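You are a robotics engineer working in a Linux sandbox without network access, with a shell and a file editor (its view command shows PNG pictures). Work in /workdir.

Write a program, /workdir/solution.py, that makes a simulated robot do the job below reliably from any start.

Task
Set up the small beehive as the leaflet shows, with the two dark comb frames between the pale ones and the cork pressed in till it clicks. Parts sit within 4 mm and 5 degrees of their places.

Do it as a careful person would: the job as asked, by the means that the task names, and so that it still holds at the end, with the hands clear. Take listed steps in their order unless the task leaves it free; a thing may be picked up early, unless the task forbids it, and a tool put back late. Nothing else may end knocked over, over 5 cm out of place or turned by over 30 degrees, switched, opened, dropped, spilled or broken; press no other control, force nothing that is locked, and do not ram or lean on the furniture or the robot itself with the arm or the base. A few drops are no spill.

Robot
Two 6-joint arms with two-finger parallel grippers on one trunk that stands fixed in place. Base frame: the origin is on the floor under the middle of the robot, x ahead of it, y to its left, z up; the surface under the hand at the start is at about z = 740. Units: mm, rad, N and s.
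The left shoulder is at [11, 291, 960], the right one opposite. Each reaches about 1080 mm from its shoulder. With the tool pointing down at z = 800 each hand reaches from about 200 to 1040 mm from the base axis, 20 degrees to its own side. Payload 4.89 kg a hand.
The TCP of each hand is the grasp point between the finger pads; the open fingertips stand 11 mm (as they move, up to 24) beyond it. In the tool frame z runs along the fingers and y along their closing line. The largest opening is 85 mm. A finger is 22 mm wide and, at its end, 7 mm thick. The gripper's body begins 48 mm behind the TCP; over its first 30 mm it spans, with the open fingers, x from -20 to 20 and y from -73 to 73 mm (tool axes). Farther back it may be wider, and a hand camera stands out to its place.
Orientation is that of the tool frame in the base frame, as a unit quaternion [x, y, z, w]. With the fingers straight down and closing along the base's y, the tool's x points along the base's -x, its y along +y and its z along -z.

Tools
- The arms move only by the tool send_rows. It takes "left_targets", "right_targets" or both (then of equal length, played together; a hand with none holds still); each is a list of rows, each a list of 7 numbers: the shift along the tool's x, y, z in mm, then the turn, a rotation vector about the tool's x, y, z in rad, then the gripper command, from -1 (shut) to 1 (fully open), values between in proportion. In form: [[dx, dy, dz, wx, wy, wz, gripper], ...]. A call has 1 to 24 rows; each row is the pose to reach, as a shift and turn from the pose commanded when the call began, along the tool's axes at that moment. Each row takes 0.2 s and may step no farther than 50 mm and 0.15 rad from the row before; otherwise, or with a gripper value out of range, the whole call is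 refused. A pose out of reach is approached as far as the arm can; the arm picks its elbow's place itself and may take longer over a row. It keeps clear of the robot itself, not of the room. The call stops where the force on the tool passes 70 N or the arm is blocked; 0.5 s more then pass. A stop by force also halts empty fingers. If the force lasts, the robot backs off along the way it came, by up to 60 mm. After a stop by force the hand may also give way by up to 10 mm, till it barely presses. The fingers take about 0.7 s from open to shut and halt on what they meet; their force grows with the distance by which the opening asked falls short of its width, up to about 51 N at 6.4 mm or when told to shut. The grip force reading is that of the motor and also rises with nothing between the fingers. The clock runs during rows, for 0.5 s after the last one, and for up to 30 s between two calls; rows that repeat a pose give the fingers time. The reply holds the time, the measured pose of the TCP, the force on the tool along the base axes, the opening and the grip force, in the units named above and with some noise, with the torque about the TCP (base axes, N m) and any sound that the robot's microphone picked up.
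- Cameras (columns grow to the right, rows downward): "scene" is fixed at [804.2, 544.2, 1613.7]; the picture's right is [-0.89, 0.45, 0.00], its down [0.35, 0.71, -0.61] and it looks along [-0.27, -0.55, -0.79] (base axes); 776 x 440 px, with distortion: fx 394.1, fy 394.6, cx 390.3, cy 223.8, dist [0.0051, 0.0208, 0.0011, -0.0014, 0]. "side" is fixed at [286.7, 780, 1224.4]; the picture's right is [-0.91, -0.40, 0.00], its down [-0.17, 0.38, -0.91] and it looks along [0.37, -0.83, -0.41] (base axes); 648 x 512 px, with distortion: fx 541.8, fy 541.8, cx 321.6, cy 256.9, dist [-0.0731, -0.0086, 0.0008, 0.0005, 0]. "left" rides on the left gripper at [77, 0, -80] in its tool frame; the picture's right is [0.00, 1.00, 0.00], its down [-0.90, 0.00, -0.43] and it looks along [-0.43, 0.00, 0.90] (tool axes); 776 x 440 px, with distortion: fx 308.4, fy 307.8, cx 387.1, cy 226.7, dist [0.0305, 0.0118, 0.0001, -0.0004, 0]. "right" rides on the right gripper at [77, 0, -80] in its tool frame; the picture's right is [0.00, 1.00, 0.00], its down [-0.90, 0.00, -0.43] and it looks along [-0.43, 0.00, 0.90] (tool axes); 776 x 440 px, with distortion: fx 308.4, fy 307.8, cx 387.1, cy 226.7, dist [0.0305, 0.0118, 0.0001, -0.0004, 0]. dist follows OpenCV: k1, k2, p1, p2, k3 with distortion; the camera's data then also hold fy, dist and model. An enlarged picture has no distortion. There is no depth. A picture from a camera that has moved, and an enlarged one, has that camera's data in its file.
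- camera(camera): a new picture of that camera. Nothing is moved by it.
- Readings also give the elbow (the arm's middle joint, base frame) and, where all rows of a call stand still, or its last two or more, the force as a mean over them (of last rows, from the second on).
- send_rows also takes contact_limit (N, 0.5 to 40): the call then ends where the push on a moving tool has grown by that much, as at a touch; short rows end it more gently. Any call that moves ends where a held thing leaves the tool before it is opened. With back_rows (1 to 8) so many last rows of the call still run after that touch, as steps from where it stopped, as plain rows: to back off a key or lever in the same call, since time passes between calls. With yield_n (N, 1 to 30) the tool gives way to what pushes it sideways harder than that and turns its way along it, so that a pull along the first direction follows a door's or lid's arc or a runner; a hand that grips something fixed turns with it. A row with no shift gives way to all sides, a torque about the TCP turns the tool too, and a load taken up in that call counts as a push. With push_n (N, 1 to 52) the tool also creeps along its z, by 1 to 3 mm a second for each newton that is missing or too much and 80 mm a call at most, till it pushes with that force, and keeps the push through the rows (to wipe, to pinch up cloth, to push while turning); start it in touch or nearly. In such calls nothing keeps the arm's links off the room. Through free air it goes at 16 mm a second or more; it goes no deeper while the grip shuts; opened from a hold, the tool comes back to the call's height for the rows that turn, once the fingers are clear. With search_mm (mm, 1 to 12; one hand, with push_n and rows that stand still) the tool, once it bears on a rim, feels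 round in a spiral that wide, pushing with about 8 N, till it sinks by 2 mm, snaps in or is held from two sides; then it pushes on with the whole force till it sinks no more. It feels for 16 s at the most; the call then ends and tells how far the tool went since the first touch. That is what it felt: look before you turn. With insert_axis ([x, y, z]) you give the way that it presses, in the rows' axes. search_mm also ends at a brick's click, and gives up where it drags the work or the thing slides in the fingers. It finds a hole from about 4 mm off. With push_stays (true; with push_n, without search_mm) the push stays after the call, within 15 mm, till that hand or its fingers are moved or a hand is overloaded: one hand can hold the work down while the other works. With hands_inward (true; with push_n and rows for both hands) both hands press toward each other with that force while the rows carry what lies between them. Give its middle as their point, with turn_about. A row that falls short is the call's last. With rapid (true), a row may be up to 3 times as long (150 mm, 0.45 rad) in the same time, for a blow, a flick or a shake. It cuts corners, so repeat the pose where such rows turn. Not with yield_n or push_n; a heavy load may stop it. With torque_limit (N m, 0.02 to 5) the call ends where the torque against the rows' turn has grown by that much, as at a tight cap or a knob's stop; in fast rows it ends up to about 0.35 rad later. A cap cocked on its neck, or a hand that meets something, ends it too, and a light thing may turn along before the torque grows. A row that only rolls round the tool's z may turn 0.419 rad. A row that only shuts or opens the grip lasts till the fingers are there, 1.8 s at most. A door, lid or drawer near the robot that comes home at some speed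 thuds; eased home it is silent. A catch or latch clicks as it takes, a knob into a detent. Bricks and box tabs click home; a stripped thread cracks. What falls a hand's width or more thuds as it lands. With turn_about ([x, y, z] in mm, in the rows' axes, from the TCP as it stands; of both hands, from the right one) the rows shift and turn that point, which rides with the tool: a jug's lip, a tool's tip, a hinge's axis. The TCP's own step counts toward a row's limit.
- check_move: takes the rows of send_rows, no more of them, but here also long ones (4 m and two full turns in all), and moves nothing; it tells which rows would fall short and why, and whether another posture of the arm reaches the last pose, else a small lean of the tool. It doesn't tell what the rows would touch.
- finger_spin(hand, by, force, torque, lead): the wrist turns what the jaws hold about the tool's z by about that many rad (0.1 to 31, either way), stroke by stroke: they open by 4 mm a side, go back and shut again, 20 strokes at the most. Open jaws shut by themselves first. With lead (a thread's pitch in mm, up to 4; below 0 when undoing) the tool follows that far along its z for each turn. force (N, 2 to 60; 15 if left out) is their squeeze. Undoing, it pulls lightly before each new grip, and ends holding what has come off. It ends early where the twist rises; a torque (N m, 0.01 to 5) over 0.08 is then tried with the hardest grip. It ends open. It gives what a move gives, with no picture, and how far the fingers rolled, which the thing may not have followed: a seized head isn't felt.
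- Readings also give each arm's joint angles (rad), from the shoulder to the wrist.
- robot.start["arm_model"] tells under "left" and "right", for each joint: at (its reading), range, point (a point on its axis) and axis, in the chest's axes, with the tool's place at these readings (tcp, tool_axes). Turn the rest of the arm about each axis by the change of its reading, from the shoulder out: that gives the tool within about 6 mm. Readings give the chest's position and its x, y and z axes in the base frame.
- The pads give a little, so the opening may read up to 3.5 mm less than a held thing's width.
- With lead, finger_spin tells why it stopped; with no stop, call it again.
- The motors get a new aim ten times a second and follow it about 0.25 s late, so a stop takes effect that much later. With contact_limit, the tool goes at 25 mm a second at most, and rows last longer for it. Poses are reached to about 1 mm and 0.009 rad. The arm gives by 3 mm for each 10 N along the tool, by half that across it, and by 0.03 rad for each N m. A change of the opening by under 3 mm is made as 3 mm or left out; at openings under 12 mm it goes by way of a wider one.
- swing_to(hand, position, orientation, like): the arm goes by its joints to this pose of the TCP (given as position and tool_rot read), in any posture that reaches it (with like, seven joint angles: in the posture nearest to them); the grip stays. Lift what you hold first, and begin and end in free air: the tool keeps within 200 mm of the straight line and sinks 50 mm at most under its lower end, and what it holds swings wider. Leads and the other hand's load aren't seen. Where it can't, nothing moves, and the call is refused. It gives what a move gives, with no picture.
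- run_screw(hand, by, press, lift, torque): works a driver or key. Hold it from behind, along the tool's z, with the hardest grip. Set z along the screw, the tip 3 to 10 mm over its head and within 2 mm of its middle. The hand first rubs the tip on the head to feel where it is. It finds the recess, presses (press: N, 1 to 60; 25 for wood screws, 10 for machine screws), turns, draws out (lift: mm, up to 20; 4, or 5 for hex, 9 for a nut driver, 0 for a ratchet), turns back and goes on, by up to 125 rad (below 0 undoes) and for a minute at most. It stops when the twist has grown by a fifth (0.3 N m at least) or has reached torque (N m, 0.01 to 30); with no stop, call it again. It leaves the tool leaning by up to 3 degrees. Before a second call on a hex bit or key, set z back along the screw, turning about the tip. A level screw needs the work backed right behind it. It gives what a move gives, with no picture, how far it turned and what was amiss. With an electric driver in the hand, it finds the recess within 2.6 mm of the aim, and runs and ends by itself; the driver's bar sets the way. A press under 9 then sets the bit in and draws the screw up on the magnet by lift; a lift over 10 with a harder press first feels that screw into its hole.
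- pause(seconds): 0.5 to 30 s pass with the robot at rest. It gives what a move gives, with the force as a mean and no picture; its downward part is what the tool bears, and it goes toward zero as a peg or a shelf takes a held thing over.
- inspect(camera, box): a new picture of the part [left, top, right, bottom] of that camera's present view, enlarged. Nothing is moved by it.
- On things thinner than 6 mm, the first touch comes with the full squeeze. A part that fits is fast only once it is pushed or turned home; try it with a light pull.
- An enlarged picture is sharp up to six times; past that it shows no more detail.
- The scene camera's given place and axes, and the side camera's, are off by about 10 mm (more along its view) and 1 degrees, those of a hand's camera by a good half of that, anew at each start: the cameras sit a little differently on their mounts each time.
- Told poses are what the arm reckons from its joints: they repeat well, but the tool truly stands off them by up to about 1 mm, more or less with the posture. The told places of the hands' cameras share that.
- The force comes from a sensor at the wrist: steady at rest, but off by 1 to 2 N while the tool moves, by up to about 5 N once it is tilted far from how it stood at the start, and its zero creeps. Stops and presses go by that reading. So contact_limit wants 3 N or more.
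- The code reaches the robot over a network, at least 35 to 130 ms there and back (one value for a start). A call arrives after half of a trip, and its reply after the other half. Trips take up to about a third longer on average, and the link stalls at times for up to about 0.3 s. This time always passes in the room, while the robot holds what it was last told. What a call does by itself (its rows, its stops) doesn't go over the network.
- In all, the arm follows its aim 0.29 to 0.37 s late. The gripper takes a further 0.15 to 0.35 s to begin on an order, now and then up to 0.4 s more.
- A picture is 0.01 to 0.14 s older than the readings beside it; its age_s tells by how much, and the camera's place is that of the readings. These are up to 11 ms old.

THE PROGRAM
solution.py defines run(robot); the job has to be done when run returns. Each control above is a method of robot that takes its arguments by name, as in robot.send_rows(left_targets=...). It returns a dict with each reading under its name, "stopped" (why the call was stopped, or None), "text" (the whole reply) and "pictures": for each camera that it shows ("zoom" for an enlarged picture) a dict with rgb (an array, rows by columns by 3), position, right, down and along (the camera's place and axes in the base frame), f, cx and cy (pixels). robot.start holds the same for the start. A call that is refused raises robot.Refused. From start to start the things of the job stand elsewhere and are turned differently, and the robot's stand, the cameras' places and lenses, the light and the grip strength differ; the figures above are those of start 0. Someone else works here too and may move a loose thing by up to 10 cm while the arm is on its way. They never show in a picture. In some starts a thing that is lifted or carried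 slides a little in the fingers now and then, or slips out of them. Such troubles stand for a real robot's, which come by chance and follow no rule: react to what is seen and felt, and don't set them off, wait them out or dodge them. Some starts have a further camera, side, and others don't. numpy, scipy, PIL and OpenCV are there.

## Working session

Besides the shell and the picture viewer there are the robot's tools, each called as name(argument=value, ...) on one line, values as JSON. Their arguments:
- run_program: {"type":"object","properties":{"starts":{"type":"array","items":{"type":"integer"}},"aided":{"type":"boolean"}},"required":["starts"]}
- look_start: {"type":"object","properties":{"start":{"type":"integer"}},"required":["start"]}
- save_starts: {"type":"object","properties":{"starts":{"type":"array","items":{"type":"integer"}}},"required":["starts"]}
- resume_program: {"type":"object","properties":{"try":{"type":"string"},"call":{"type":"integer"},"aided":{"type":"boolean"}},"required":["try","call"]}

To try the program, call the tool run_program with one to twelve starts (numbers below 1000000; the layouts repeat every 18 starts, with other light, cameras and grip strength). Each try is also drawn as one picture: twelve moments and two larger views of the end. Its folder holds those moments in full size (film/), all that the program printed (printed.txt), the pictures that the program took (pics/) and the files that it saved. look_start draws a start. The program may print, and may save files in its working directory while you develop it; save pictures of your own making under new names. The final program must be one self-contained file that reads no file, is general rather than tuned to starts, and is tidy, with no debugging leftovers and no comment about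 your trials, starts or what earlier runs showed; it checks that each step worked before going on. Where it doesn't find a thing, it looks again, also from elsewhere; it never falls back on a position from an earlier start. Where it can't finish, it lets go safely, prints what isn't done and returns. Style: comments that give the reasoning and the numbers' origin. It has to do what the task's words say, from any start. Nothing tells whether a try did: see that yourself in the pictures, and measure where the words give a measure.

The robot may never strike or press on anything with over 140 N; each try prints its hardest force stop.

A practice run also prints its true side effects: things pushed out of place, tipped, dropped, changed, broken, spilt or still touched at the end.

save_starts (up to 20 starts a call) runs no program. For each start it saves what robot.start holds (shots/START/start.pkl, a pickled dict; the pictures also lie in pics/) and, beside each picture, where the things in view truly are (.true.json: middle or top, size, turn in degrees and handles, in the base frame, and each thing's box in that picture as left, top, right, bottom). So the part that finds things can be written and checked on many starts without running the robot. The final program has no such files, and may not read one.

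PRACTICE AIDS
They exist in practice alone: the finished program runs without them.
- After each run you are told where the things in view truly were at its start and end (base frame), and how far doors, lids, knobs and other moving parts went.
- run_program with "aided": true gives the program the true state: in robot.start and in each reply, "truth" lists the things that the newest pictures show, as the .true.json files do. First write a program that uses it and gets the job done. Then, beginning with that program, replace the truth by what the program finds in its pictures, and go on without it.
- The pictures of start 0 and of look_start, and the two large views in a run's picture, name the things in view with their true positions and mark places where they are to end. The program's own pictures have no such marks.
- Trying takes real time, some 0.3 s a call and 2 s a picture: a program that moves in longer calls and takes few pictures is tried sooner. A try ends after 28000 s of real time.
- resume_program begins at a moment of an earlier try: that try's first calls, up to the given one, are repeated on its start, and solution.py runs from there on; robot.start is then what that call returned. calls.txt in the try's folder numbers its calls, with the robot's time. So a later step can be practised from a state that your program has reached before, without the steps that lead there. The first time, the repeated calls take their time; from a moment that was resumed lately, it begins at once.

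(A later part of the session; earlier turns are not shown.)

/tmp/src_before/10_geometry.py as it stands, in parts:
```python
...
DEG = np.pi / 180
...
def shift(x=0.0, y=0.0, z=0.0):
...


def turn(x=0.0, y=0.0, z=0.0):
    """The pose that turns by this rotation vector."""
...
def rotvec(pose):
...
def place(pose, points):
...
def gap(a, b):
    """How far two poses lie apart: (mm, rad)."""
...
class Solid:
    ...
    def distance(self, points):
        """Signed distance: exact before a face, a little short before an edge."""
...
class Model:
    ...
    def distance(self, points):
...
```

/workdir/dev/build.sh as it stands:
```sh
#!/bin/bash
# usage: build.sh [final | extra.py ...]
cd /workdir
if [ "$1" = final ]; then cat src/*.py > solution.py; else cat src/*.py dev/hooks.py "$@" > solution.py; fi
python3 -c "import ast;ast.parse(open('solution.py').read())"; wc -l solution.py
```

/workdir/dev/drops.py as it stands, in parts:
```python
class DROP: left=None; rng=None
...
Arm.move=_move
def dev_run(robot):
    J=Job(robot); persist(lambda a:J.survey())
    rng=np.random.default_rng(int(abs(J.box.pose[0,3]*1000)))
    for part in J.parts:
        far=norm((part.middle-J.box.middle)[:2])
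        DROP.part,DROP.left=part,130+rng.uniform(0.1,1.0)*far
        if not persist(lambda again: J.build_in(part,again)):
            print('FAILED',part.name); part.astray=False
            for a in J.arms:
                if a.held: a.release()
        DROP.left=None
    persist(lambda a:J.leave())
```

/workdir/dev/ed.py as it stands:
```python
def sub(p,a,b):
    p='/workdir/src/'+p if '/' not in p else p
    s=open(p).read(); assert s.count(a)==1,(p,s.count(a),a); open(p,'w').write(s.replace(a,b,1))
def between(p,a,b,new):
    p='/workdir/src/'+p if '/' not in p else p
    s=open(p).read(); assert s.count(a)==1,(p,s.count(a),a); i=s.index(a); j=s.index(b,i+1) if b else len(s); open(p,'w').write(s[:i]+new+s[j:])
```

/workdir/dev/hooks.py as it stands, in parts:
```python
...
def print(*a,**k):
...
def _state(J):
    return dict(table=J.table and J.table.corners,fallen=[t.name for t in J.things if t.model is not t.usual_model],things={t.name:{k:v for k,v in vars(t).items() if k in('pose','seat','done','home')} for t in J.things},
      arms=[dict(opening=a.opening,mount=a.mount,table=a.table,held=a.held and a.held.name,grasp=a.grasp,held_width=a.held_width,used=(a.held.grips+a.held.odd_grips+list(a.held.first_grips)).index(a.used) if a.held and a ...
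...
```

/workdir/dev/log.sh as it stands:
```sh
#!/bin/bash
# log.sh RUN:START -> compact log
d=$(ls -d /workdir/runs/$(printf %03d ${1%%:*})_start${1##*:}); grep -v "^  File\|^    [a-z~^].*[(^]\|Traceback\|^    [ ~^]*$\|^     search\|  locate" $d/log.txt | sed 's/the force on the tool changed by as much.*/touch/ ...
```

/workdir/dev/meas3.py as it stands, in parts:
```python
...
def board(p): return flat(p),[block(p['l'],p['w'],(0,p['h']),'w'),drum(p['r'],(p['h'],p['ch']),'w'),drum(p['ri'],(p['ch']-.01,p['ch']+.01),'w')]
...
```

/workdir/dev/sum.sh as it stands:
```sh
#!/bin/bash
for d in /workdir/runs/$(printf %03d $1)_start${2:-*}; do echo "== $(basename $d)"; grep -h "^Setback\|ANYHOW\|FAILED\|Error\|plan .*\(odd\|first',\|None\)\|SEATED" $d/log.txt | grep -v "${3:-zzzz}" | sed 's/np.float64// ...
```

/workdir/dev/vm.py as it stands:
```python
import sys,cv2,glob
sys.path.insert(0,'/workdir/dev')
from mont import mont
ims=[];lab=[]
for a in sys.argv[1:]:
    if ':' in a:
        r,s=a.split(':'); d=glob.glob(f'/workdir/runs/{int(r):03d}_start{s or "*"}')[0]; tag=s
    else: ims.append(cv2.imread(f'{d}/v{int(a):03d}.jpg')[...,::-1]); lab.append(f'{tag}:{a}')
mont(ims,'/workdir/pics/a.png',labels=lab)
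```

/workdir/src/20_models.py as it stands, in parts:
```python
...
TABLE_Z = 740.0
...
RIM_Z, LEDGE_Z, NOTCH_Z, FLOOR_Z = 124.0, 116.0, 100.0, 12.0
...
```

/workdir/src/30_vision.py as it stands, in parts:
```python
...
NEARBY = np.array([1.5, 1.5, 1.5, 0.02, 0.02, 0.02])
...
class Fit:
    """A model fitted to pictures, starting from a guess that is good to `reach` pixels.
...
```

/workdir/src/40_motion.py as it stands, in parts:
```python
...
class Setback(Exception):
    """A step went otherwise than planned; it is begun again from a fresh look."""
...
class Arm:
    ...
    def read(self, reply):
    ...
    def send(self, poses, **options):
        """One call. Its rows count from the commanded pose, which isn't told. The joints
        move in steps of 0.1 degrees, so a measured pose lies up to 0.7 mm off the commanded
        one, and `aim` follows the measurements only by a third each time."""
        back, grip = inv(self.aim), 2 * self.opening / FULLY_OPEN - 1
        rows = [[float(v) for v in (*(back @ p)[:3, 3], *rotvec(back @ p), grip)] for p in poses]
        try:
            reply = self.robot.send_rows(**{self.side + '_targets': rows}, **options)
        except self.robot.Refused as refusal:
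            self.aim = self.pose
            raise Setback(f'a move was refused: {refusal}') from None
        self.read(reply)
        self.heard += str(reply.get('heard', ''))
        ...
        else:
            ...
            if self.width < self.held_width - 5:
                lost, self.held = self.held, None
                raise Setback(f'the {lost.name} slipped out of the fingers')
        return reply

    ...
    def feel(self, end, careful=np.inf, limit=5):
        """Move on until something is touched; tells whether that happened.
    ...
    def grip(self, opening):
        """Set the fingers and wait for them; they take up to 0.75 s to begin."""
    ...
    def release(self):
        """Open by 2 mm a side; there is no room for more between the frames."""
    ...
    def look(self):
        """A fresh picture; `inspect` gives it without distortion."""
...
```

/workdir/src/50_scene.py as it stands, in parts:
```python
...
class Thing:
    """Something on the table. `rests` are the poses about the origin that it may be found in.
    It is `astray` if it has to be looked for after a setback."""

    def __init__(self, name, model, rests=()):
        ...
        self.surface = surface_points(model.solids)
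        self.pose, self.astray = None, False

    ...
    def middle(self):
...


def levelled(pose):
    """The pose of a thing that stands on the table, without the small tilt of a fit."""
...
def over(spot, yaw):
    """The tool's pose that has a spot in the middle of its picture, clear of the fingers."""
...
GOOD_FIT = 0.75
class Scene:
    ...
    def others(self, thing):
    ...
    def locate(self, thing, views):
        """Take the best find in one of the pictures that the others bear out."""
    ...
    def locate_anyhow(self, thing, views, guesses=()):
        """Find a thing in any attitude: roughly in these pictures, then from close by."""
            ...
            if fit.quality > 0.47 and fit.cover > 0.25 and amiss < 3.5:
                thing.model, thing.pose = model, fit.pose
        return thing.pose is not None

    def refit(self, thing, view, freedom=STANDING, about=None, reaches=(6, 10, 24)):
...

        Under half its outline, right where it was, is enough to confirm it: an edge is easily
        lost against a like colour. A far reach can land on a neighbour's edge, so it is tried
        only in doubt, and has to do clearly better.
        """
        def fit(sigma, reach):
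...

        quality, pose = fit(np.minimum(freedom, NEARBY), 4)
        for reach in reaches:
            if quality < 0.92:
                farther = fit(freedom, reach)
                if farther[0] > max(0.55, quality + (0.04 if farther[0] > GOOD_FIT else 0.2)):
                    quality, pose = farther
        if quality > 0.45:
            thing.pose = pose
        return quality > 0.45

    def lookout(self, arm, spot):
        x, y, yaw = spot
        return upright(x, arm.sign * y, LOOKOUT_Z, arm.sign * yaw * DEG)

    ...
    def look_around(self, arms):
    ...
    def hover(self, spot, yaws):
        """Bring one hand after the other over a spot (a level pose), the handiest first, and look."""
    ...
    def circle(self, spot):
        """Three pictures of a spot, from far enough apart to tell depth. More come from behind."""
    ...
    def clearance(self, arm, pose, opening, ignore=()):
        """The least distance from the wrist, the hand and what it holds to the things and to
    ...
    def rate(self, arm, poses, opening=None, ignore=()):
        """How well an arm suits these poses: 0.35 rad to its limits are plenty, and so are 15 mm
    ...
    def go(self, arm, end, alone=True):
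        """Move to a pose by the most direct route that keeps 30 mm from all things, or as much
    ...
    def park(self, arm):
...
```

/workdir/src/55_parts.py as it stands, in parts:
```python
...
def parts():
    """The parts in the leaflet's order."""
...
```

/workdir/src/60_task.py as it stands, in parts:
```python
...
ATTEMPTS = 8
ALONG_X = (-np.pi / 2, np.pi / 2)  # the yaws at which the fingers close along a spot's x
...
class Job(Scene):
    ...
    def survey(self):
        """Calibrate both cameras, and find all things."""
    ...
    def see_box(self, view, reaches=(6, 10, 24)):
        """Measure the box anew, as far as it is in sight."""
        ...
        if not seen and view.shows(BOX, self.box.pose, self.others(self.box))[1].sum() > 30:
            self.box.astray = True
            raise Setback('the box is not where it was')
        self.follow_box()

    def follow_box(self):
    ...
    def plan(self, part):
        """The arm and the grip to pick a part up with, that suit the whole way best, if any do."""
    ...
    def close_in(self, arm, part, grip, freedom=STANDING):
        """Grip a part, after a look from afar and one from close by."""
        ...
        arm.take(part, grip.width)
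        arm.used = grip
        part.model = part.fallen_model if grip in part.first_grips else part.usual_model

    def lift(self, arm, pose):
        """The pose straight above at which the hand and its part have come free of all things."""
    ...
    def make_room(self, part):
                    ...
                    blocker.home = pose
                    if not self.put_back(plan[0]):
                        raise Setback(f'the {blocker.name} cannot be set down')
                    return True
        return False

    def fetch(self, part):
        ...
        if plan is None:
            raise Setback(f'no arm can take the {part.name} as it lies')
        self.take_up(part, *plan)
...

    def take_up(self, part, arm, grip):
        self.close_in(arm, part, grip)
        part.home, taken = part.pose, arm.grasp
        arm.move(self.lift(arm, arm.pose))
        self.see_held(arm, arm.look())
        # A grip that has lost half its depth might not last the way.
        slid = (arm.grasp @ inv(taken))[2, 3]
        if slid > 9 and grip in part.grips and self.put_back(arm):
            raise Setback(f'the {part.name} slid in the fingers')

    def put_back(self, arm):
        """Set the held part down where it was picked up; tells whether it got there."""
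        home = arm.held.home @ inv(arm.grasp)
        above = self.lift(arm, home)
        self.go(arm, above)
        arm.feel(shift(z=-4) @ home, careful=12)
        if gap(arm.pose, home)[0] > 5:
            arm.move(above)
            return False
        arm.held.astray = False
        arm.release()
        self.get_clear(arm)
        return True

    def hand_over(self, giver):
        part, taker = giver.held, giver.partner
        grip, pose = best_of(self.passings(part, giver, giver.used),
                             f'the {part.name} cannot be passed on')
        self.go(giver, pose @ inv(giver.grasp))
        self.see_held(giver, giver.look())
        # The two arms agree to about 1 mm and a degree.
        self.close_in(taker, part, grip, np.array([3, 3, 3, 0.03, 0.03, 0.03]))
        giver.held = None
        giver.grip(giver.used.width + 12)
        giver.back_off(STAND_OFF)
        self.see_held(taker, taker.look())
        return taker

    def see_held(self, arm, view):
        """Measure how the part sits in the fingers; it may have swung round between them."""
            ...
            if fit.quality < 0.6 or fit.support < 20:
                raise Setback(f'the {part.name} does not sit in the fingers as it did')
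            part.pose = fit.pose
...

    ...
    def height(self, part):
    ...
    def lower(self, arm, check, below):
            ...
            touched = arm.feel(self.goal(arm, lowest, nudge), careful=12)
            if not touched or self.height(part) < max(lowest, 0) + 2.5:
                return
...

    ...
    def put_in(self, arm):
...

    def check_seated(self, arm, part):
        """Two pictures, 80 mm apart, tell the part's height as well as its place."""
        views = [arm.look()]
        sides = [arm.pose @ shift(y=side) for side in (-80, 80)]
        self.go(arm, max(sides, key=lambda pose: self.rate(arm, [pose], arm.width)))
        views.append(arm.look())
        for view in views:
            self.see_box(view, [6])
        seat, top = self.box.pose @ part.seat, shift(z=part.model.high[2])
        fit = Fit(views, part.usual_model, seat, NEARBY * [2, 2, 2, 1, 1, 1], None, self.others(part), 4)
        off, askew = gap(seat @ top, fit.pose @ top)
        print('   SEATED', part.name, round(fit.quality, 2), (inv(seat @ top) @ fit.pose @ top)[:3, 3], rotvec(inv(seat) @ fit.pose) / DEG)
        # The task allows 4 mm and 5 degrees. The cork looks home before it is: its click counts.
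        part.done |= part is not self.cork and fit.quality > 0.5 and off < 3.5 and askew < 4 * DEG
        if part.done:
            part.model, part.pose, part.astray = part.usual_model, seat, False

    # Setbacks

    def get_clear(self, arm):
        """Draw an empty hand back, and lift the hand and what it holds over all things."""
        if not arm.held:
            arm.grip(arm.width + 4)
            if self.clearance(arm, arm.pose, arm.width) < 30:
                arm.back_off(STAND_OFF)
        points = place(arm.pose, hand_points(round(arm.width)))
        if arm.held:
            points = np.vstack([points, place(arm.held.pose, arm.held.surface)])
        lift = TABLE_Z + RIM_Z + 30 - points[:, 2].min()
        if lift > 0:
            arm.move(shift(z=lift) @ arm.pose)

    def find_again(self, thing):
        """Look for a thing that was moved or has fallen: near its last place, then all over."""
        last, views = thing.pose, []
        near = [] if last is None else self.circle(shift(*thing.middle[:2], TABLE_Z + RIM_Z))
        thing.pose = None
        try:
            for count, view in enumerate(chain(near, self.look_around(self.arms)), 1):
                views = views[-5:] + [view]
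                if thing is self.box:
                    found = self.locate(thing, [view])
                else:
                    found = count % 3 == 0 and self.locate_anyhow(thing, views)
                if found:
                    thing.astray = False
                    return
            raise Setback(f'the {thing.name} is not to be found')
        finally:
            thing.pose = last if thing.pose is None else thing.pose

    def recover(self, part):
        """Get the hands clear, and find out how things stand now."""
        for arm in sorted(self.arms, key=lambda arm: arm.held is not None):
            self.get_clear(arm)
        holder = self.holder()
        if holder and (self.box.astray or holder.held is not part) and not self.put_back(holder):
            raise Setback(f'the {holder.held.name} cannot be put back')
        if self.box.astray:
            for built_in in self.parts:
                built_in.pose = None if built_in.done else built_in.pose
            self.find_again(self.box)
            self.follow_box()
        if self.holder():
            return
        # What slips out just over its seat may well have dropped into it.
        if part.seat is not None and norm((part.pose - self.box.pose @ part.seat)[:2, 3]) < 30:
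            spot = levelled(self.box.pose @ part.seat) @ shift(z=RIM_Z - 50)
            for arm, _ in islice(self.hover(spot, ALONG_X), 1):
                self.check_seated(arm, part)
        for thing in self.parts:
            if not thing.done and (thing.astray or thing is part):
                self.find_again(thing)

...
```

```bash
cd /workdir && cp -r src dev/src_bak21 && python3 - <<'P'
exec(open('dev/ed.py').read())
# scene
sub('50_scene.py','''    It is `astray` if it has to be looked for after a setback."""''','''    It is `astray` if it has to be looked for, and `fallen` if it was then found lying anyhow."""''')
sub('50_scene.py',"self.pose, self.astray = None, False","self.pose, self.astray, self.fallen = None, False, False")
sub('50_scene.py',"thing.model, thing.pose = model, fit.pose","thing.model, thing.pose, thing.fallen = model, fit.pose, True")
sub('50_scene.py','''        lost against a like colour. A far reach can land on a neighbour's edge, so it is tried
        only in doubt, and has to do clearly better.
''','''        lost against a like colour, the more so in a heap. A far reach can land on a neighbour's
        edge, so it is tried only in doubt, and has to do clearly better.
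''')
between('50_scene.py',"        for reach in reaches:\n            if quality < 0.92:","    def lookout(",'''        for reach in reaches:
            if quality < 0.92 and not thing.fallen:
                farther = fit(freedom, reach)
                if farther[0] > max(0.55, quality + (0.04 if farther[0] > GOOD_FIT else 0.2)):
                    quality, pose = farther
        seen = quality > (0.3 if thing.fallen else 0.45)
        if seen:
            thing.pose = pose
        return seen

''')
# task
sub('60_task.py','''            self.box.astray = True
            raise Setback('the box is not where it was')''','''            self.box.astray = bool(reaches)
            raise Setback('the box is not where it was')''')
sub('60_task.py','''        arm.used = grip
''','''        arm.used, part.astray, part.fallen = grip, False, False
''')
sub('60_task.py','''                    if not self.put_back(plan[0]):
                        raise Setback(f'the {blocker.name} cannot be set down')
''','''                    self.put_back(plan[0])
''')
between('60_task.py',"    def take_up(","    def hand_over(",'''    def take_up(self, part, arm, grip):
        if not part.fallen:
            part.home = part.pose
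        self.close_in(arm, part, grip)
        taken = arm.grasp
        arm.move(self.lift(arm, arm.pose))
        self.see_held(arm, arm.look())
        # A grip that has lost half its depth might not last the way.
        if (arm.grasp @ inv(taken))[2, 3] > 9 and grip in part.grips and part.home is not None:
            self.put_back(arm)
            raise Setback(f'the {part.name} slid in the fingers')

    def free_spot(self, arm):
        """The nearest pose at which the part, as it is held, stands on a free piece of the table."""
        points = place(arm.held.pose, arm.held.surface)
        for aside in sorted(product(range(-500, 501, 50), repeat=2), key=norm):
            move = shift(*aside, TABLE_Z - points[:, 2].min())
            poses = [move @ arm.pose, shift(z=30) @ move @ arm.pose]
            if (self.table.distance(place(move, points)).max() < -50 and self.rate(arm, poses) > -np.inf
                    and self.clearance(arm, poses[1], arm.width) > 28):
                return poses[0]
        raise Setback(f'there is no room for the {arm.held.name}')

    def put_back(self, arm):
        """Set the held part down where it came from; failing that, on the table, where it may tip."""
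        part = arm.held
        goal = self.free_spot(arm) if part.home is None else part.home @ inv(arm.grasp)
        part.home, anywhere = None, part.home is None
        self.go(arm, self.lift(arm, goal))
        arm.feel(shift(z=-4) @ goal, careful=12)
        if gap(arm.pose, goal)[0] > 5:
            raise Setback(f'the {part.name} cannot be set down there')
        part.astray = anywhere
        arm.release()
        self.get_clear(arm)

''')
sub('60_task.py','''        giver.held = None
        giver.grip(''','''        giver.held, part.home = None, None
        giver.grip(''')
sub('60_task.py','''            if not touched or self.height(part) < max(lowest, 0) + 2.5:''','''            if part is self.cork and self.height(part) > 10:
                # It bears on the collar, whose hole leaves it less play than the arm's steps.
                arm.send([arm.aim] * 3, push_n=10, search_mm=3)
            if not touched or self.height(part) < max(lowest, 0) + 2.5:''')
sub('60_task.py','''        arm.release()
        if part is self.cork:''','''        arm.release()
        part.astray = True
        if part is self.cork:''')
between('60_task.py',"    def check_seated(","    # Setbacks",'''    def check_seated(self, arm, part):
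        """See whether a part is home, and then whether the earlier ones still are. Two pictures,
        80 mm apart, tell a part's height as well as its place."""
        views = [arm.look()]
        sides = [arm.pose @ shift(y=side) for side in (-80, 80)]
        self.go(arm, max(sides, key=lambda pose: self.rate(arm, [pose], arm.width)))
        views.append(arm.look())
        for view in views:
            self.see_box(view, [6])
        # The cork looks home before it is: its click counts.
        part.done |= part is not self.cork and self.sits(part, views, 0.5) is True
        if part.done:
            part.model, part.astray, part.fallen = part.usual_model, False, False
            self.follow_box()
        for earlier in self.parts[:self.parts.index(part)]:
            if not part.astray and earlier.done and self.sits(earlier, views, 0.3) is False:
                print(f'The {earlier.name} has left its seat.')
                earlier.done, earlier.astray = False, True

    def sits(self, part, views, quality):
        """Whether a part shows in its seat, with this share of its outline; None if it is hidden."""
        seat, top = self.box.pose @ part.seat, shift(z=part.model.high[2])
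        fit = Fit(views, part.usual_model, seat, NEARBY * [2, 2, 2, 1, 1, 1], None, self.others(part), 4)
        off, askew = gap(seat @ top, fit.pose @ top)
        print('   SEATED', part.name, round(fit.quality, 2), sum(edges.expected for edges in fit.edges), (inv(seat @ top) @ fit.pose @ top)[:3, 3], rotvec(inv(seat) @ fit.pose) / DEG)
        if sum(edges.expected for edges in fit.edges) < 40:
            return None
        # The task allows 4 mm and 5 degrees.
        return bool(fit.quality > quality and off < 3.5 and askew < 4 * DEG)

''')
between('60_task.py',"    def find_again(",None,'''    def find_again(self, thing):
        """Look for a thing that was moved or has fallen: near its last place, then all over."""
        last, views = thing.pose, []
        near = [] if last is None else self.circle(shift(*thing.middle[:2], TABLE_Z + RIM_Z))
        thing.pose = None
        try:
            for count, view in enumerate(chain(near, self.look_around(self.arms)), 1):
                views = views[-5:] + [view]
                if thing is self.box:
                    found = self.locate(thing, [view])
                else:
                    guesses = [pose for pose in (last, thing.home) if pose is not None]
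                    found = count % 3 == 0 and self.locate_anyhow(thing, views, guesses)
                if found:
                    thing.astray = False
                    return
            raise Setback(f'the {thing.name} is not to be found')
        finally:
            thing.pose = last if thing.pose is None else thing.pose

    def recover(self, part):
        """Get the hands clear, and find out how things stand now."""
        for arm in sorted(self.arms, key=lambda arm: arm.held is not None):
            self.get_clear(arm)
        if self.holder() and (self.box.astray or self.holder().held is not part):
            self.put_back(self.holder())
        if self.box.astray:
            for built_in in self.parts:
                built_in.pose = None if built_in.done else built_in.pose
            self.find_again(self.box)
            self.follow_box()
        # What slips out just over its seat may well have dropped into it; what doesn't go in
        # may be blocked by another part.
        if part.seat is not None and norm((part.pose - self.box.pose @ part.seat)[:2, 3]) < 30:
            spot = levelled(self.box.pose @ part.seat) @ shift(z=RIM_Z - 50)
            for arm, _ in islice(self.hover(spot, ALONG_X), 1):
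                self.check_seated(arm, part)
        for thing in self.missing():
            if thing.astray or (thing is part and part.pose is None):
                self.find_again(thing)

    def holder(self):
        return next((arm for arm in self.arms if arm.held), None)

    def missing(self):
        return [part for part in self.parts if not part.done]

    def build_in(self, part, again):
        if again or part.pose is None or part.astray or self.holder():
            self.recover(part)
        if [part] == self.missing()[:1]:
            arm = self.holder() or self.fetch(part)
            self.put_in(self.hand_over(arm) if arm.used in part.first_grips else arm)

    def leave(self):
        """Put down what is still held, and take both hands away."""
        for arm in sorted(self.arms, key=lambda arm: arm.held is not None):
            self.get_clear(arm)
            if arm.held:
                self.put_back(arm)
        for arm in self.arms:
            self.park(arm)


def persist(step):
    """Try a step, which is told whether this is a renewed try; tells whether it worked at last."""
    for attempt in range(ATTEMPTS):
        try:
            step(attempt > 0)
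            return True
        except Setback as trouble:
            print(f'Setback: {trouble}.')
    return False


def run(robot):
    job = Job(robot)
    going = persist(lambda again: job.survey())
    # A part that is knocked out of its seat has a further turn.
    for _ in range(len(job.parts) + ATTEMPTS):
        if going and job.missing():
            part = job.missing()[0]
            going = persist(lambda again: job.build_in(part, again))
    persist(lambda again: job.leave())
    names = ', '.join(part.name for part in job.missing())
    print(f'Not built in: {names}.' if names else 'The hive is set up.')
''')
sub('40_motion.py','''                lost, self.held = self.held, None
''','''                lost, self.held = self.held, None
                lost.astray = True
''')
sub('60_task.py','''            raise Setback(f'no arm can take the {part.name} as it lies')''','''            part.astray = True
            raise Setback(f'no arm can take the {part.name} as it lies')''')
sub('/workdir/dev/hooks.py',"if k in('pose','seat','done','home')","if k in('pose','seat','done','home','fallen','astray')")
P
grep -n "astray" src/*.py
```

```text
src/40_motion.py:126:                lost.astray = True
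src/50_scene.py:7:    It is `astray` if it has to be looked for, and `fallen` if it was then found lying anyhow."""
src/50_scene.py:13:        self.pose, self.astray, self.fallen = None, False, False
src/60_task.py:116:            self.box.astray = bool(reaches)
src/60_task.py:229:        arm.opening, part.astray = grip.opening, True
src/60_task.py:239:        arm.used, part.astray, part.fallen = grip, False, False
src/60_task.py:266:            part.astray = True
src/60_task.py:303:        part.astray = anywhere
src/60_task.py:411:        part.astray = True
src/60_task.py:431:            part.model, part.astray, part.fallen = part.usual_model, False, False
src/60_task.py:434:            if not part.astray and earlier.done and self.sits(earlier, views, 0.3) is False:
src/60_task.py:436:                earlier.done, earlier.astray = False, True
src/60_task.py:478:                    thing.astray = False
src/60_task.py:488:        if self.holder() and (self.box.astray or self.holder().held is not part):
src/60_task.py:490:        if self.box.astray:
src/60_task.py:502:            if thing.astray or (thing is part and part.pose is None):
src/60_task.py:512:        if again or part.pose is None or part.astray or self.holder():
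```

```bash
cd /workdir && python3 - <<'P'
exec(open('dev/ed.py').read())
sub('60_task.py',"arm.opening, part.astray = grip.opening, True","arm.opening, part.astray = grip.opening, not arm.partner.held")
sub('60_task.py','''                raise Setback(f'the {part.name} does not sit in''','''                part.astray, part.home = True, None
                raise Setback(f'the {part.name} does not sit in''')
sub('60_task.py',"if gap(arm.pose, goal)[0] > 5:","if gap(arm.pose, goal)[0] > 5 and not anywhere:")
sub('60_task.py','''        if self.holder() and (self.box.astray or self.holder().held is not part):
            self.put_back(self.holder())''','''        holder = self.holder()
        if holder and (self.box.astray or part.astray or holder.held is not part):
            self.put_back(holder)''')
P
grep -H "^Setback" runs/01[4-9]_*/log.txt runs/020*/log.txt | grep -v "TEST\|catches" | sed 's/runs.//; s/.log.txt:Setback:/ /' | uniq -c | cut -c1-120 | head -90
```

```text
      1 014_start0  the first pale frame slipped out of the fingers.
      1 014_start12  no clear way for the left arm.
      1 014_start13  the second pale frame slipped out of the fingers.
      5 014_start13  no arm can take the gate as it lies.
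      1 014_start14  the first dark frame slipped out of the fingers.
      1 014_start14  the second dark frame slipped out of the fingers.
      4 014_start14  no clear way for the left arm.
      1 016_start20  the roof is not where it was.
      1 016_start21  the feeder slipped out of the fingers.
      1 016_start21  the crown board is not where it was.
      1 016_start28  the first pale frame slipped out of the fingers.
      2 016_start28  the first pale frame slid in the fingers.
      8 016_start29  no arm can take the crown board as it lies.
      1 019_start13  the first dark frame is not where it was.
      2 019_start15  the first pale frame is not to be found.
      1 019_start3  the first pale frame is not to be found.
      3 019_start9  the second dark frame is not to be found.
      1 019_start9  no arm can take the second dark frame as it lies.
      3 019_start9  the second dark frame is not to be found.
      7 019_start9  no arm can take the feeder as it lies.
      7 019_start9  the grip on the crown board is 0 mm wide.
      1 019_start9  no arm can take the cork as it lies.
      7 019_start9  the cork is not to be found.
      8 019_start9  no clear way for the right arm.
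      1 019_start9  the right arm fell short.
      1 020_start33  the second pale frame slipped out of the fingers.
      1 020_start33  the second pale frame is not where it was.
      1 020_start33  the second pale frame is not to be found.
      1 020_start33  the right arm fell short.
      2 020_start33  the second pale frame is not to be found.
      1 020_start33  the grip on the second pale frame is 24 mm wide.
      1 020_start33  no arm can take the second pale frame as it lies.
      1 020_start34  the crown board is not where it was.
```

```bash
cd /workdir && python3 - <<'P'
s=open('dev/drops.py').read()
s=s[:s.index('def dev_run')]+'''
ATTEMPTS=4
def dev_run(robot):
    J=Job(robot); persist(lambda a:J.survey())
    rng=np.random.default_rng(int(abs(J.box.pose[0,3]*10)))
    J.parts=[J.parts[k] for k in WHICH]
    for part in list(J.parts):
        if part is J.cork and not J.board.done or part.pose is None: J.parts.remove(part); continue
        far=norm((part.middle-J.box.middle)[:2])
        DROP.part,DROP.left=part,(rng.uniform(45,130) if rng.random()<0.35 else 130+rng.uniform(0.1,1.0)*far)
        if not persist(lambda again: J.build_in(part,again)) or not part.done:
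            print('FAILED',part.name); _bi.print('FAILED',part.name)
            DROP.left=None; persist(lambda a:J.leave()); J.parts.remove(part)
        DROP.left=None
    persist(lambda a:J.leave())
'''
open('dev/drops.py','w').write(s)
P
echo "WHICH=[4,5,6,7,8]" > dev/_w.py; dev/build.sh dev/_w.py dev/drops.py
```

```text
2224 solution.py
```

run_program(starts=[1,15,5], aided=true)

```text
start 1: the program ran to its end; ended at 745 s after 313 calls; force stops 0; side effects: none; picture: runs/022_start1/film.png
truly, at the start (base frame, mm): hive box middle [553.0, -60.0, 802.0], turned 110.0 degrees; foundation frame middle [660.0, -265.0, 798.0], turned -90.0 degrees; comb frame middle [660.0, -315.0, 798.0], turned -90.0 degrees; comb frame middle [660.0, -415.0, 798.0], turned -90.0 degrees; foundation frame middle [660.0, -365.0, 798.0], turned -90.0 degrees; syrup feeder middle [698.0, 160.0, 790.0], turned -123.0 degrees; entrance gate middle [618.0, 450.0, 744.0], turned -142.0 degrees; crown board middle [492.0, -359.0, 752.0], turned -95.0 degrees; hive roof middle [507.0, 219.0, 786.0], turned -91.0 degrees; cork middle [724.0, 359.0, 753.0], turned -29.0 degrees
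truly, at the end (base frame, mm): hive box middle [553.0, -60.0, 802.0], turned 111.0 degrees; foundation frame middle [660.0, -265.0, 798.0], turned -90.0 degrees; comb frame middle [660.0, -315.0, 798.0], turned -90.0 degrees; comb frame middle [660.0, -415.0, 798.0], turned -90.0 degrees; foundation frame middle [660.0, -365.0, 798.0], turned -90.0 degrees; syrup feeder middle [761.0, 41.0, 761.0], turned -142.0 degrees; entrance gate middle [783.0, 151.0, 751.0], turned 55.0 degrees; crown board middle [541.0, -65.0, 868.0], turned -70.0 degrees; hive roof middle [541.0, -63.0, 894.0], turned -69.0 degrees; cork middle [541.0, -65.0, 881.0], turned -100.0 degrees
FAILED feeder
FAILED gate
END calls 313 pics 100 sim 744.7 real 1443 cpu 239 missing []

start 15: the program ran to its end; ended at 750 s after 319 calls; force stops 0; side effects: hive feeder was dropped, not set down; hive crown was dropped, not set down; hive roof was dropped, not set down; picture: runs/022_start15/film.png
truly, at the start (base frame, mm): hive box middle [579.0, -41.0, 802.0], turned 0.0 degrees; foundation frame middle [610.0, -215.0, 798.0], turned -90.0 degrees; comb frame middle [610.0, -265.0, 798.0], turned -90.0 degrees; comb frame middle [610.0, -365.0, 798.0], turned -90.0 degrees; foundation frame middle [610.0, -315.0, 798.0], turned -90.0 degrees; syrup feeder middle [651.0, 190.0, 790.0], turned 47.0 degrees; entrance gate middle [657.0, 358.0, 766.0], turned 1.0 degrees; crown board middle [439.0, -343.0, 752.0], turned -88.0 degrees; hive roof middle [456.0, 255.0, 786.0], turned -88.0 degrees; cork middle [582.0, 441.0, 753.0], turned 73.0 degrees; leaflet middle [869.0, 244.0, 873.0], turned -80.0 degrees
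truly, at the end (base frame, mm): hive box middle [580.0, -41.0, 802.0], turned 0.0 degrees; foundation frame middle [610.0, -215.0, 798.0], turned -90.0 degrees; comb frame middle [610.0, -265.0, 798.0], turned -90.0 degrees; comb frame middle [610.0, -365.0, 798.0], turned -90.0 degrees; foundation frame middle [610.0, -315.0, 798.0], turned -90.0 degrees; syrup feeder middle [654.0, -28.0, 802.0], turned 180.0 degrees; entrance gate middle [536.0, -119.0, 796.0], turned 0.0 degrees; crown board middle [579.0, -29.0, 868.0], turned 0.0 degrees; hive roof middle [579.0, -28.0, 894.0], turned 0.0 degrees; cork middle [579.0, -29.0, 881.0], turned -39.0 degrees
END calls 319 pics 106 sim 749.5 real 1562 cpu 228 missing []

start 5: the program ran to its end; ended at 689 s after 275 calls; force stops 0; side effects: none; picture: runs/022_start5/film.png
truly, at the start (base frame, mm): hive box middle [476.0, -71.0, 802.0], turned -129.0 degrees; foundation frame middle [660.0, -265.0, 798.0], turned -90.0 degrees; comb frame middle [660.0, -315.0, 798.0], turned -90.0 degrees; comb frame middle [660.0, -415.0, 798.0], turned -90.0 degrees; foundation frame middle [660.0, -365.0, 798.0], turned -90.0 degrees; syrup feeder middle [719.0, 104.0, 790.0], turned 30.0 degrees; entrance gate middle [702.0, -95.0, 744.0], turned -54.0 degrees; crown board middle [488.0, -366.0, 752.0], turned -90.0 degrees; hive roof middle [521.0, 226.0, 786.0], turned -85.0 degrees; cork middle [629.0, 499.0, 753.0], turned 153.0 degrees; leaflet middle [921.0, 209.0, 873.0], turned -80.0 degrees
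truly, at the end (base frame, mm): hive box middle [475.0, -72.0, 802.0], turned -129.0 degrees; foundation frame middle [660.0, -265.0, 798.0], turned -90.0 degrees; comb frame middle [660.0, -315.0, 798.0], turned -90.0 degrees; comb frame middle [660.0, -415.0, 798.0], turned -90.0 degrees; foundation frame middle [660.0, -365.0, 798.0], turned -90.0 degrees; syrup feeder middle [695.0, 73.0, 761.0], turned 91.0 degrees; entrance gate middle [442.0, 11.0, 796.0], turned -129.0 degrees; crown board middle [486.0, -80.0, 868.0], turned -129.0 degrees; hive roof middle [521.0, 226.0, 786.0], turned -85.0 degrees; cork middle [1074.0, -336.0, 752.0], turned -70.0 degrees
FAILED feeder
FAILED cork
FAILED roof
END calls 275 pics 83 sim 689.2 real 1328 cpu 212 missing []
```

```bash
cd /workdir && W=190 dev/sum.sh 22
```

```text
== 022_start1
Setback: TEST DROP feeder at [595.  74. 952.].
Setback: the feeder is not where it was.
   ANYHOW [15, 16, 17] q0.89 c0.83 a1.0 [761.  41. 764.] tilt 93 ('syrup feeder', ([-0.3, -0.1,  2.6]), 89)
   ANYHOW [18, 19, 20] q0.99 c0.94 a0.0 [761.  40. 762.] tilt 89 ('syrup feeder', ([-0.4, -0.9,  0.7]), 89)
   plan feeder None
Setback: no arm can take the feeder as it lies.
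   ANYHOW [21, 22, 23] q0.98 c0.98 a0.8 [760.  40. 762.] tilt 89 ('syrup feeder', ([-0.5, -1. ,  1.4]), 89)
   ANYHOW [24, 25, 26] q0.98 c0.93 a0.2 [761.  40. 762.] tilt 89 ('syrup feeder', ([-0.4, -1. ,  0.7]), 89)
   plan feeder None
Setback: no arm can take the feeder as it lies.
FAILED feeder
   plan gate ('left', 'first', '(0.0,11.1,41.6 h90.0 t0.0,143.3)', 40, 58, (0.0), 'lean', 0, 'room', 40)
Setback: TEST DROP gate at [584. 278. 916.].
   plan gate ('right', 'first', '(0.0,11.6,38.6 h90.0 t0.0,130.0)', 40, 58, (0.0), 'lean', 16, 'room', 40)
Setback: the gate is not where it was.
   ANYHOW [31, 32, 33] q0.89 c0.75 a0.4 [782. 151. 753.] tilt 91 ('entrance gate', ([-0.7, -0.1,  2.2]), 90)
   ANYHOW [34, 35, 36] q0.93 c0.91 a0.1 [782. 151. 752.] tilt 91 ('entrance gate', ([-0.5,  0.1,  1. ]), 90)
   plan gate None
   plan gate ('left', 'odd', '(2.8,-33.2,92.2 h-90.0 t4.6,-159.4)', 22, 40, (0.48), 'lean', 46, 'room', (5.8))
   plan gate None
Setback: no arm can take the gate as it lies.
   ANYHOW [40, 41, 42] q0.96 c0.96 a1.5 [783. 151. 752.] tilt 92 ('entrance gate', ([-0.4, -0.1,  0.7]), 90)
   ANYHOW [43, 44, 45] q0.92 c0.89 a0.4 [783. 151. 752.] tilt 91 ('entrance gate', ([-0.5, -0.2,  0.8]), 90)
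   plan gate None
   plan gate ('left', 'odd', '(2.8,-33.2,92.2 h-90.0 t4.6,-159.4)', 22, 40, (0.48), 'lean', 46, 'room', (5.7))
   plan gate None
Setback: no arm can take the gate as it lies.
FAILED gate
Setback: TEST DROP crown board at [ 492. -359.  836.].
Setback: the crown board is not where it was.
   ANYHOW [52, 53, 54] q0.97 c0.97 a0.0 [ 493. -359.  752.] tilt 0 ('crown board', ([0.6, 0.2, 0.3]), 0)
   ANYHOW [55, 56, 57] q0.89 c0.86 a0.2 [ 492. -359.  752.] tilt 0 ('crown board', ([0.4, 0.2, 0.2]), 0)
   SEATED crown board 1.0 339 [ 0.    0.25 -0.68] [-0.04  0.14 -0.09]
Setback: TEST DROP cork at [724. 359. 881.].
Setback: the cork is not where it was.
   ANYHOW [69, 70, 71] q0.97 c0.97 a1.3 [722. 349. 754.] tilt 8 ('cork', ([ 0.6, -1. ,  1. ]), 0)
   ANYHOW [72, 73, 74] q0.91 c0.91 a1.2 [721. 350. 754.] tilt 6 ('cork', ([ 0.5, -0.3,  0.6]), 0)
   SEATED crown board 0.97 356 [ 0.63 -0.07  0.04] [ 0.09  0.16 -0.18]
Setback: TEST DROP roof at [565. 231. 926.].
Setback: the roof is not where it was.
   ANYHOW [87, 88, 89] q0.94 c0.94 a0.3 [565. 227. 787.] tilt 1 ('hive roof', ([-0.3, -0.4,  1.3]), 0)
   ANYHOW [90, 91, 92] q0.83 c0.80 a0.2 [565. 227. 787.] tilt 1 ('hive roof', ([-0.5, -0.3,  1. ]), 0)
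   SEATED roof 0.87 440 [-0.24  0.2   0.75] [-0.09 -0.1   0.07]
   SEATED crown board 0.0 0 [-0.  0.  0.] [-0.  0.  0.]
   SEATED cork 0.0 0 [-0. -0.  0.] [-0.  0.  0.]
== 022_start15
   ANYHOW [0, 1, 2, 3, 4, 5, 6, 7, 8, 9] q0.93 c0.93 a0.1 [656. 359. 766.] tilt 45 ('entrance gate', ([-0.8,  0.6,  0.3]), 45)
   ANYHOW [11, 12, 13] q0.98 c0.98 a0.6 [656. 358. 766.] tilt 45 ('entrance gate', ([-0.5,  0.2, -0.2]), 45)
Setback: TEST DROP feeder at [652. 116. 951.].
Setback: the feeder is not where it was.
   ANYHOW [18, 19, 20] q0.99 c0.99 a0.0 [708. 246. 790.] tilt 0 ('syrup feeder', ([-0.5,  0.8,  0.1]), 0)
   ANYHOW [21, 22, 23] q0.97 c0.97 a0.4 [708. 246. 790.] tilt 0 ('syrup feeder', ([-0.5,  0.5,  0.5]), 0)
   SEATED feeder 0.71 250 [-0.38  0.84 -0.68] [0.04 0.37 0.28]
   plan gate ('left', 'first', '(0.0,10.0,36.5 h-90.0 t0.0,-154.7)', 40, 58, (0.05), 'lean', 17, 'room', (10.1))
Setback: TEST DROP gate at [656. 358. 890.].
Setback: the gate is not where it was.
   ANYHOW [36, 37, 38] q0.98 c0.98 a0.8 [684. 385. 745.] tilt 75 ('entrance gate', ([-1.3,  0.5,  0.7]), 75)
   ANYHOW [39, 40, 41] q0.90 c0.90 a0.4 [684. 386. 745.] tilt 75 ('entrance gate', ([-1.4,  0.6,  0.6]), 75)
   plan gate ('left', 'first', '(0.0,14.6,38.7 h90.0 t0.0,130.0)', 40, 46, (0.22), 'lean', 13, 'room', (3.2))
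   SEATED gate 0.97 187 [ 0.01 -1.01  0.1 ] [ 1.59 -0.48 -0.49]
   SEATED feeder 0.84 228 [-0.18  1.84 -0.03] [-0.61 -0.21 -0.54]
Setback: TEST DROP crown board at [ 459. -125.  931.].
Setback: the crown board is not where it was.
   ANYHOW [57, 58, 59] q0.99 c0.99 a1.2 [ 407. -159.  752.] tilt 1 ('crown board', ([ 0.3,  0.4, -0. ]), 0)
   ANYHOW [60, 61, 62] q0.92 c0.87 a0.5 [ 407. -159.  752.] tilt 0 ('crown board', ([0.4, 0.4, 0.2]), 0)
   SEATED crown board 1.0 379 [-0.16 -0.35 -0.51] [ 0.04 -0.11  0.  ]
   SEATED feeder 0.0 0 [-0. -0.  0.] [-0.  0. -0.]
   SEATED gate 0.77 118 [-0.16 -0.84  0.16] [ 0.47 -1.82 -0.07]
Setback: TEST DROP cork at [579. 128. 912.].
Setback: the cork is not where it was.
   ANYHOW [76, 77, 78] q0.95 c0.95 a1.6 [584. 172. 754.] tilt 9 ('cork', ([-0.6,  0.2,  1.4]), 0)
   ANYHOW [79, 80, 81] q0.94 c0.89 a1.3 [585. 173. 754.] tilt 8 ('cork', ([-0.1,  0.7,  1. ]), 0)
   SEATED feeder 0.0 0 [-0. -0.  0.] [ 0.  0. -0.]
   SEATED gate 0.95 20 [ 0.01 -3.83 -3.72] [ 0.55 -1.33 -0.08]
   SEATED crown board 0.97 292 [-0.14 -0.74 -0.27] [-0.14  0.07  0.01]
Setback: TEST DROP roof at [485. 216. 955.].
Setback: the roof is not where it was.
   ANYHOW [93, 94, 95] q0.95 c0.95 a0.2 [476. 211. 787.] tilt 0 ('hive roof', ([-1.6,  0.4,  1.1]), 0)
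   ANYHOW [96, 97, 98] q0.87 c0.82 a0.1 [476. 212. 787.] tilt 0 ('hive roof', ([-1.8,  0.6,  0.9]), 0)
   SEATED roof 0.89 453 [0.01 0.28 0.82] [-0.12 -0.09  0.  ]
   SEATED feeder 0.0 0 [-0. -0.  0.] [ 0. -0.  0.]
   SEATED gate 0.0 0 [-0. -0.  0.] [ 0. -0.  0.]
   SEATED crown board 0.0 0 [ 0. -0.  0.] [ 0. -0.  0.]
   SEATED cork 0.0 0 [ 0. -0.  0.] [ 0. -0.  0.]
== 022_start5
Setback: TEST DROP feeder at [579. -17. 952.].
Setback: the feeder is not where it was.
   ANYHOW [15, 16, 17] q0.87 c0.71 a0.6 [693.  73. 764.] tilt 92 ('syrup feeder', ([-1.7,  0.3,  3.4]), 89)
   ANYHOW [18, 19, 20] q0.99 c0.91 a0.3 [694.  73. 762.] tilt 89 ('syrup feeder', ([-1.2, -0.3,  0.7]), 89)
   plan feeder ('left', 'odd', '(6.2,0.0,110.8 h0.0 t-173.9,-0.0)', 12, 30, (0.15), 'lean', 59, 'room', (8.5))
Setback: the fingers met something beside the feeder.
   ANYHOW [23, 24, 25] q0.97 c0.94 a0.7 [694.  73. 762.] tilt 89 ('syrup feeder', ([-1.5,  0. ,  1.3]), 89)
   ANYHOW [26, 27, 28] q1.00 c0.92 a0.4 [694.  73. 762.] tilt 89 ('syrup feeder', ([-1.1, -0.2,  0.8]), 89)
   plan feeder ('left', 'odd', '(6.2,0.0,110.8 h0.0 t-173.9,-0.0)', 12, 30, (0.15), 'lean', 59, 'room', (8.7))
Setback: the fingers met something beside the feeder.
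FAILED feeder
   plan gate ('right', 'first', '(0.0,11.1,41.6 h-90.0 t0.0,-143.3)', 40, 58, (0.0), 'lean', 0, 'room', (30.4))
Setback: TEST DROP gate at [594. -39. 947.].
Setback: the gate is not where it was.
   ANYHOW [35, 36, 37] q0.92 c0.72 a0.5 [677. -45. 763.] tilt 106 ('entrance gate', ([-3.6, -2.7, 18.7]), 75)
   ANYHOW [38, 39, 40] q0.94 c0.94 a1.0 [682. -41. 745.] tilt 74 ('entrance gate', ([0.8, 0.5, 0.7]), 75)
   plan gate ('left', 'first', '(0.0,14.0,42.4 h-90.0 t0.0,-143.3)', 40, 58, (0.08), 'lean', 2, 'room', (12.9))
   SEATED gate 0.9 186 [ 0.68 -0.49 -0.29] [1.51 0.88 0.98]
Setback: TEST DROP crown board at [ 486. -115.  930.].
Setback: the crown board is not where it was.
   ANYHOW [56, 57, 58] q1.00 c0.97 a0.4 [ 486. -166.  876.] tilt 0 ('crown board', ([ 0.1, -0.5, -0.2]), 0)
   ANYHOW [59, 60, 61] q1.00 c0.94 a0.3 [ 486. -167.  876.] tilt 0 ('crown board', ([ 0. , -0.6,  0.2]), 0)
   SEATED crown board 1.0 337 [-0.39  0.25 -0.29] [ 0.07  0.01 -0.1 ]
   SEATED gate 0.9 217 [ 0.38 -0.56  0.03] [0.06 1.49 0.28]
Setback: TEST DROP cork at [577. 292. 899.].
Setback: the cork is not where it was.
   ANYHOW [73, 74, 75] q0.94 c0.91 a1.1 [704. 328. 753.] tilt 176 None
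   ANYHOW [76, 77, 78] q0.93 c0.89 a0.9 [704. 327. 753.] tilt 178 None
   plan cork ('left', 'first', '(-12.6,0.0,-15.0 h-0.0 t0.0,35.0)', 26, 44, (0.0), 'lean', 35, 'room', (12.6))
Setback: the cork does not sit in the fingers as it did.
Setback: there is no room for the cork.
FAILED cork
Setback: there is no room for the cork.
Setback: there is no room for the cork.
Setback: there is no room for the cork.
Setback: there is no room for the cork.
Setback: there is no room for the cork.
Setback: there is no room for the cork.
Setback: there is no room for the cork.
Setback: there is no room for the cork.
FAILED roof
Setback: there is no room for the cork.
Setback: there is no room for the cork.
Setback: there is no room for the cork.
Setback: there is no room for the cork.
Setback: there is no room for the cork.
Setback: there is no room for the cork.
Setback: there is no room for the cork.
Setback: there is no room for the cork.
```

```bash
cd /workdir && dev/log.sh 22:5 200 | grep -n -A14 "plan feeder ('left', 'odd'" | head -36; dev/log.sh 22:5 200 | grep -A32 "plan cork ('left', 'first'" | grep -v "CORK q0.[0-4]" | head -50; python3 dev/vm.py 22:5 20 21 22 29
```

```text
78:   plan feeder ('left', 'odd', '(6.2,0.0,110.8 h0.0 t-173.9,-0.0)', 12, 30, np.float64(0.15), 'lean', 59, 'room', np.float64(8.5))
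79-[55 t160] close_in left feeder 
80-[55 t160] go left (691.1,227.7,825.5 h-88.8 t3.2,-156.4)
81-     v21 FEEDER q0.99 n227 c0.99 moved 0.7mm 0.1deg (695.4,22.8,760.5 h-85.0 t-89.0,-4.8)
82-     v22 FEEDER q0.95 n209 c0.91 moved 0.3mm 0.1deg (695.4,22.9,760.8 h-84.5 t-89.0,-5.1)
83-     #62 left {'cl': 6} rows 7 asked [ 0.05 -0.1  27.96] at [692.6, 147.1, 776.6] F [-0.3, -2.4, 0.4] T [0.2, -0.01, 0.09] w 30.1 STOP stopped in row 5 (left hand): touch
84-Setback: the fingers met something beside the feeder.
85-[62 t184] recover feeder
86-[66 t191] find_again feeder
87-[66 t191] go left (567.2,16.3,1054.0 h135.0 t127.3,-127.3)
88-[69 t199] go left (581.3,186.0,1054.0 h135.0 t127.3,-127.3)
89-[71 t201] go left (751.0,200.1,1054.0 h135.0 t127.3,-127.3)
90-[73 t204] locate_anyhow feeder  
91-   ANYHOW [23, 24, 25] q0.97 c0.94 a0.7 [694.  73. 762.] tilt 89 ('syrup feeder', array([-1.5,  0. ,  1.3]), 89)
92-[73 t204] go left (566.2,16.4,952.3 h135.0 t127.3,-127.3)
--
97:   plan feeder ('left', 'odd', '(6.2,0.0,110.8 h0.0 t-173.9,-0.0)', 12, 30, np.float64(0.15), 'lean', 59, 'room', np.float64(8.7))
98-[79 t223] close_in left feeder 
99-[79 t223] go left (690.9,227.8,825.7 h-88.8 t3.2,-156.5)
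100-     v29 FEEDER q0.99 n227 c0.99 moved 0.5mm 0.1deg (695.2,23.0,760.7 h-85.4 t-89.0,-4.4)
101-     v30 FEEDER q0.97 n212 c0.93 moved 0.2mm 0.1deg (695.4,23.1,760.7 h-85.4 t-89.0,-4.3)
102-     #86 left {'cl': 6} rows 7 asked [ 0.08  0.08 27.85] at [693.4, 146.9, 776.5] F [0.1, -2.5, 0.7] T [0.23, -0.02, 0.06] w 30.4 STOP stopped in row 5 (left hand): touch
103-Setback: the fingers met something beside the feeder.
104-FAILED feeder
105-[90 t253] go left (450.0,660.0,1150.0 h120.0 t90.0,-155.9)
106-[92 t261] fetch gate
107-   plan gate ('right', 'first', '(0.0,11.1,41.6 h-90.0 t0.0,-143.3)', 40, 58, np.float64(0.0), 'lean', 0, 'room', np.float64(30.4))
108-[92 t261] close_in right gate 
109-[92 t261] go right (708.3,-90.8,875.7 h-144.1 t-145.8,-105.6)
110-     v31 GATE q1.00 n146 c1.00 moved 0.8mm 0.2deg (738.9,-69.0,744.6 h-54.3 t43.5,-60.5)
111-     v32 GATE q1.00 n146 c1.00 moved 0.6mm 0.1deg (738.8,-68.8,744.0 h-54.3 t43.6,-60.6)
   plan cork ('left', 'first', '(-12.6,0.0,-15.0 h-0.0 t0.0,35.0)', 26, 44, np.float64(0.0), 'lean', 35, 'room', np.float64(12.6))
[242 t606] close_in left cork 
[242 t606] go left (714.4,402.3,870.6 h-103.4 t37.9,164.8)
     v79 CORK q0.90 n65 c0.90 moved 0.9mm 0.3deg (703.7,327.9,765.8 h-101.5 t35.3,174.2)
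     v80 CORK q0.86 n62 c0.86 moved 0.3mm 0.1deg (703.9,327.9,766.0 h-101.6 t35.6,174.2)
     #248 left {'cl': 6} rows 7 asked [-0.01  0.06 27.96] at [705.8, 340.5, 780.8] F [-0.1, -1.3, 0.1] T [0.16, -0.03, 0.04] w 44.3   
     v81 CORK q0.74 n31 c0.48 moved 0.6mm 0.4deg (703.9,327.5,830.8 h-101.5 t35.6,174.6)
     v81 CORK q0.85 n41 c0.54 moved 1.7mm 8.6deg (702.9,328.8,831.5 h-108.6 t55.3,164.8)
     grasp [ 2.09  1.06 18.52] axis tilt [-29.55  -3.54] width 25.7  vs seat [-91.31 453.56 -37.15] [-145.67  100.2    -9.53]
[251 t640] hand_over left
[251 t640] go left (518.6,38.7,985.0 h-141.8 t93.2,-11.9)
     v82 CORK q0.53 n18 c0.25 moved 5.3mm 10.8deg (530.1,20.7,986.9 h-71.4 t58.4,32.2)
     v82 CORK q0.56 n18 c0.26 moved 5.1mm 11.8deg (530.1,20.9,986.7 h-75.9 t59.2,31.0)
     v82 CORK q0.50 n17 c0.25 moved 4.0mm 20.3deg (529.5,20.9,986.3 h-77.0 t58.5,31.5)
     v82 CORK q0.56 n18 c0.26 moved 5.1mm 11.8deg (530.1,20.9,986.7 h-75.9 t59.2,31.0)
     v82 CORK q0.54 n21 c0.30 moved 3.5mm 13.8deg (528.6,22.3,984.8 h-74.1 t58.3,32.6)
```

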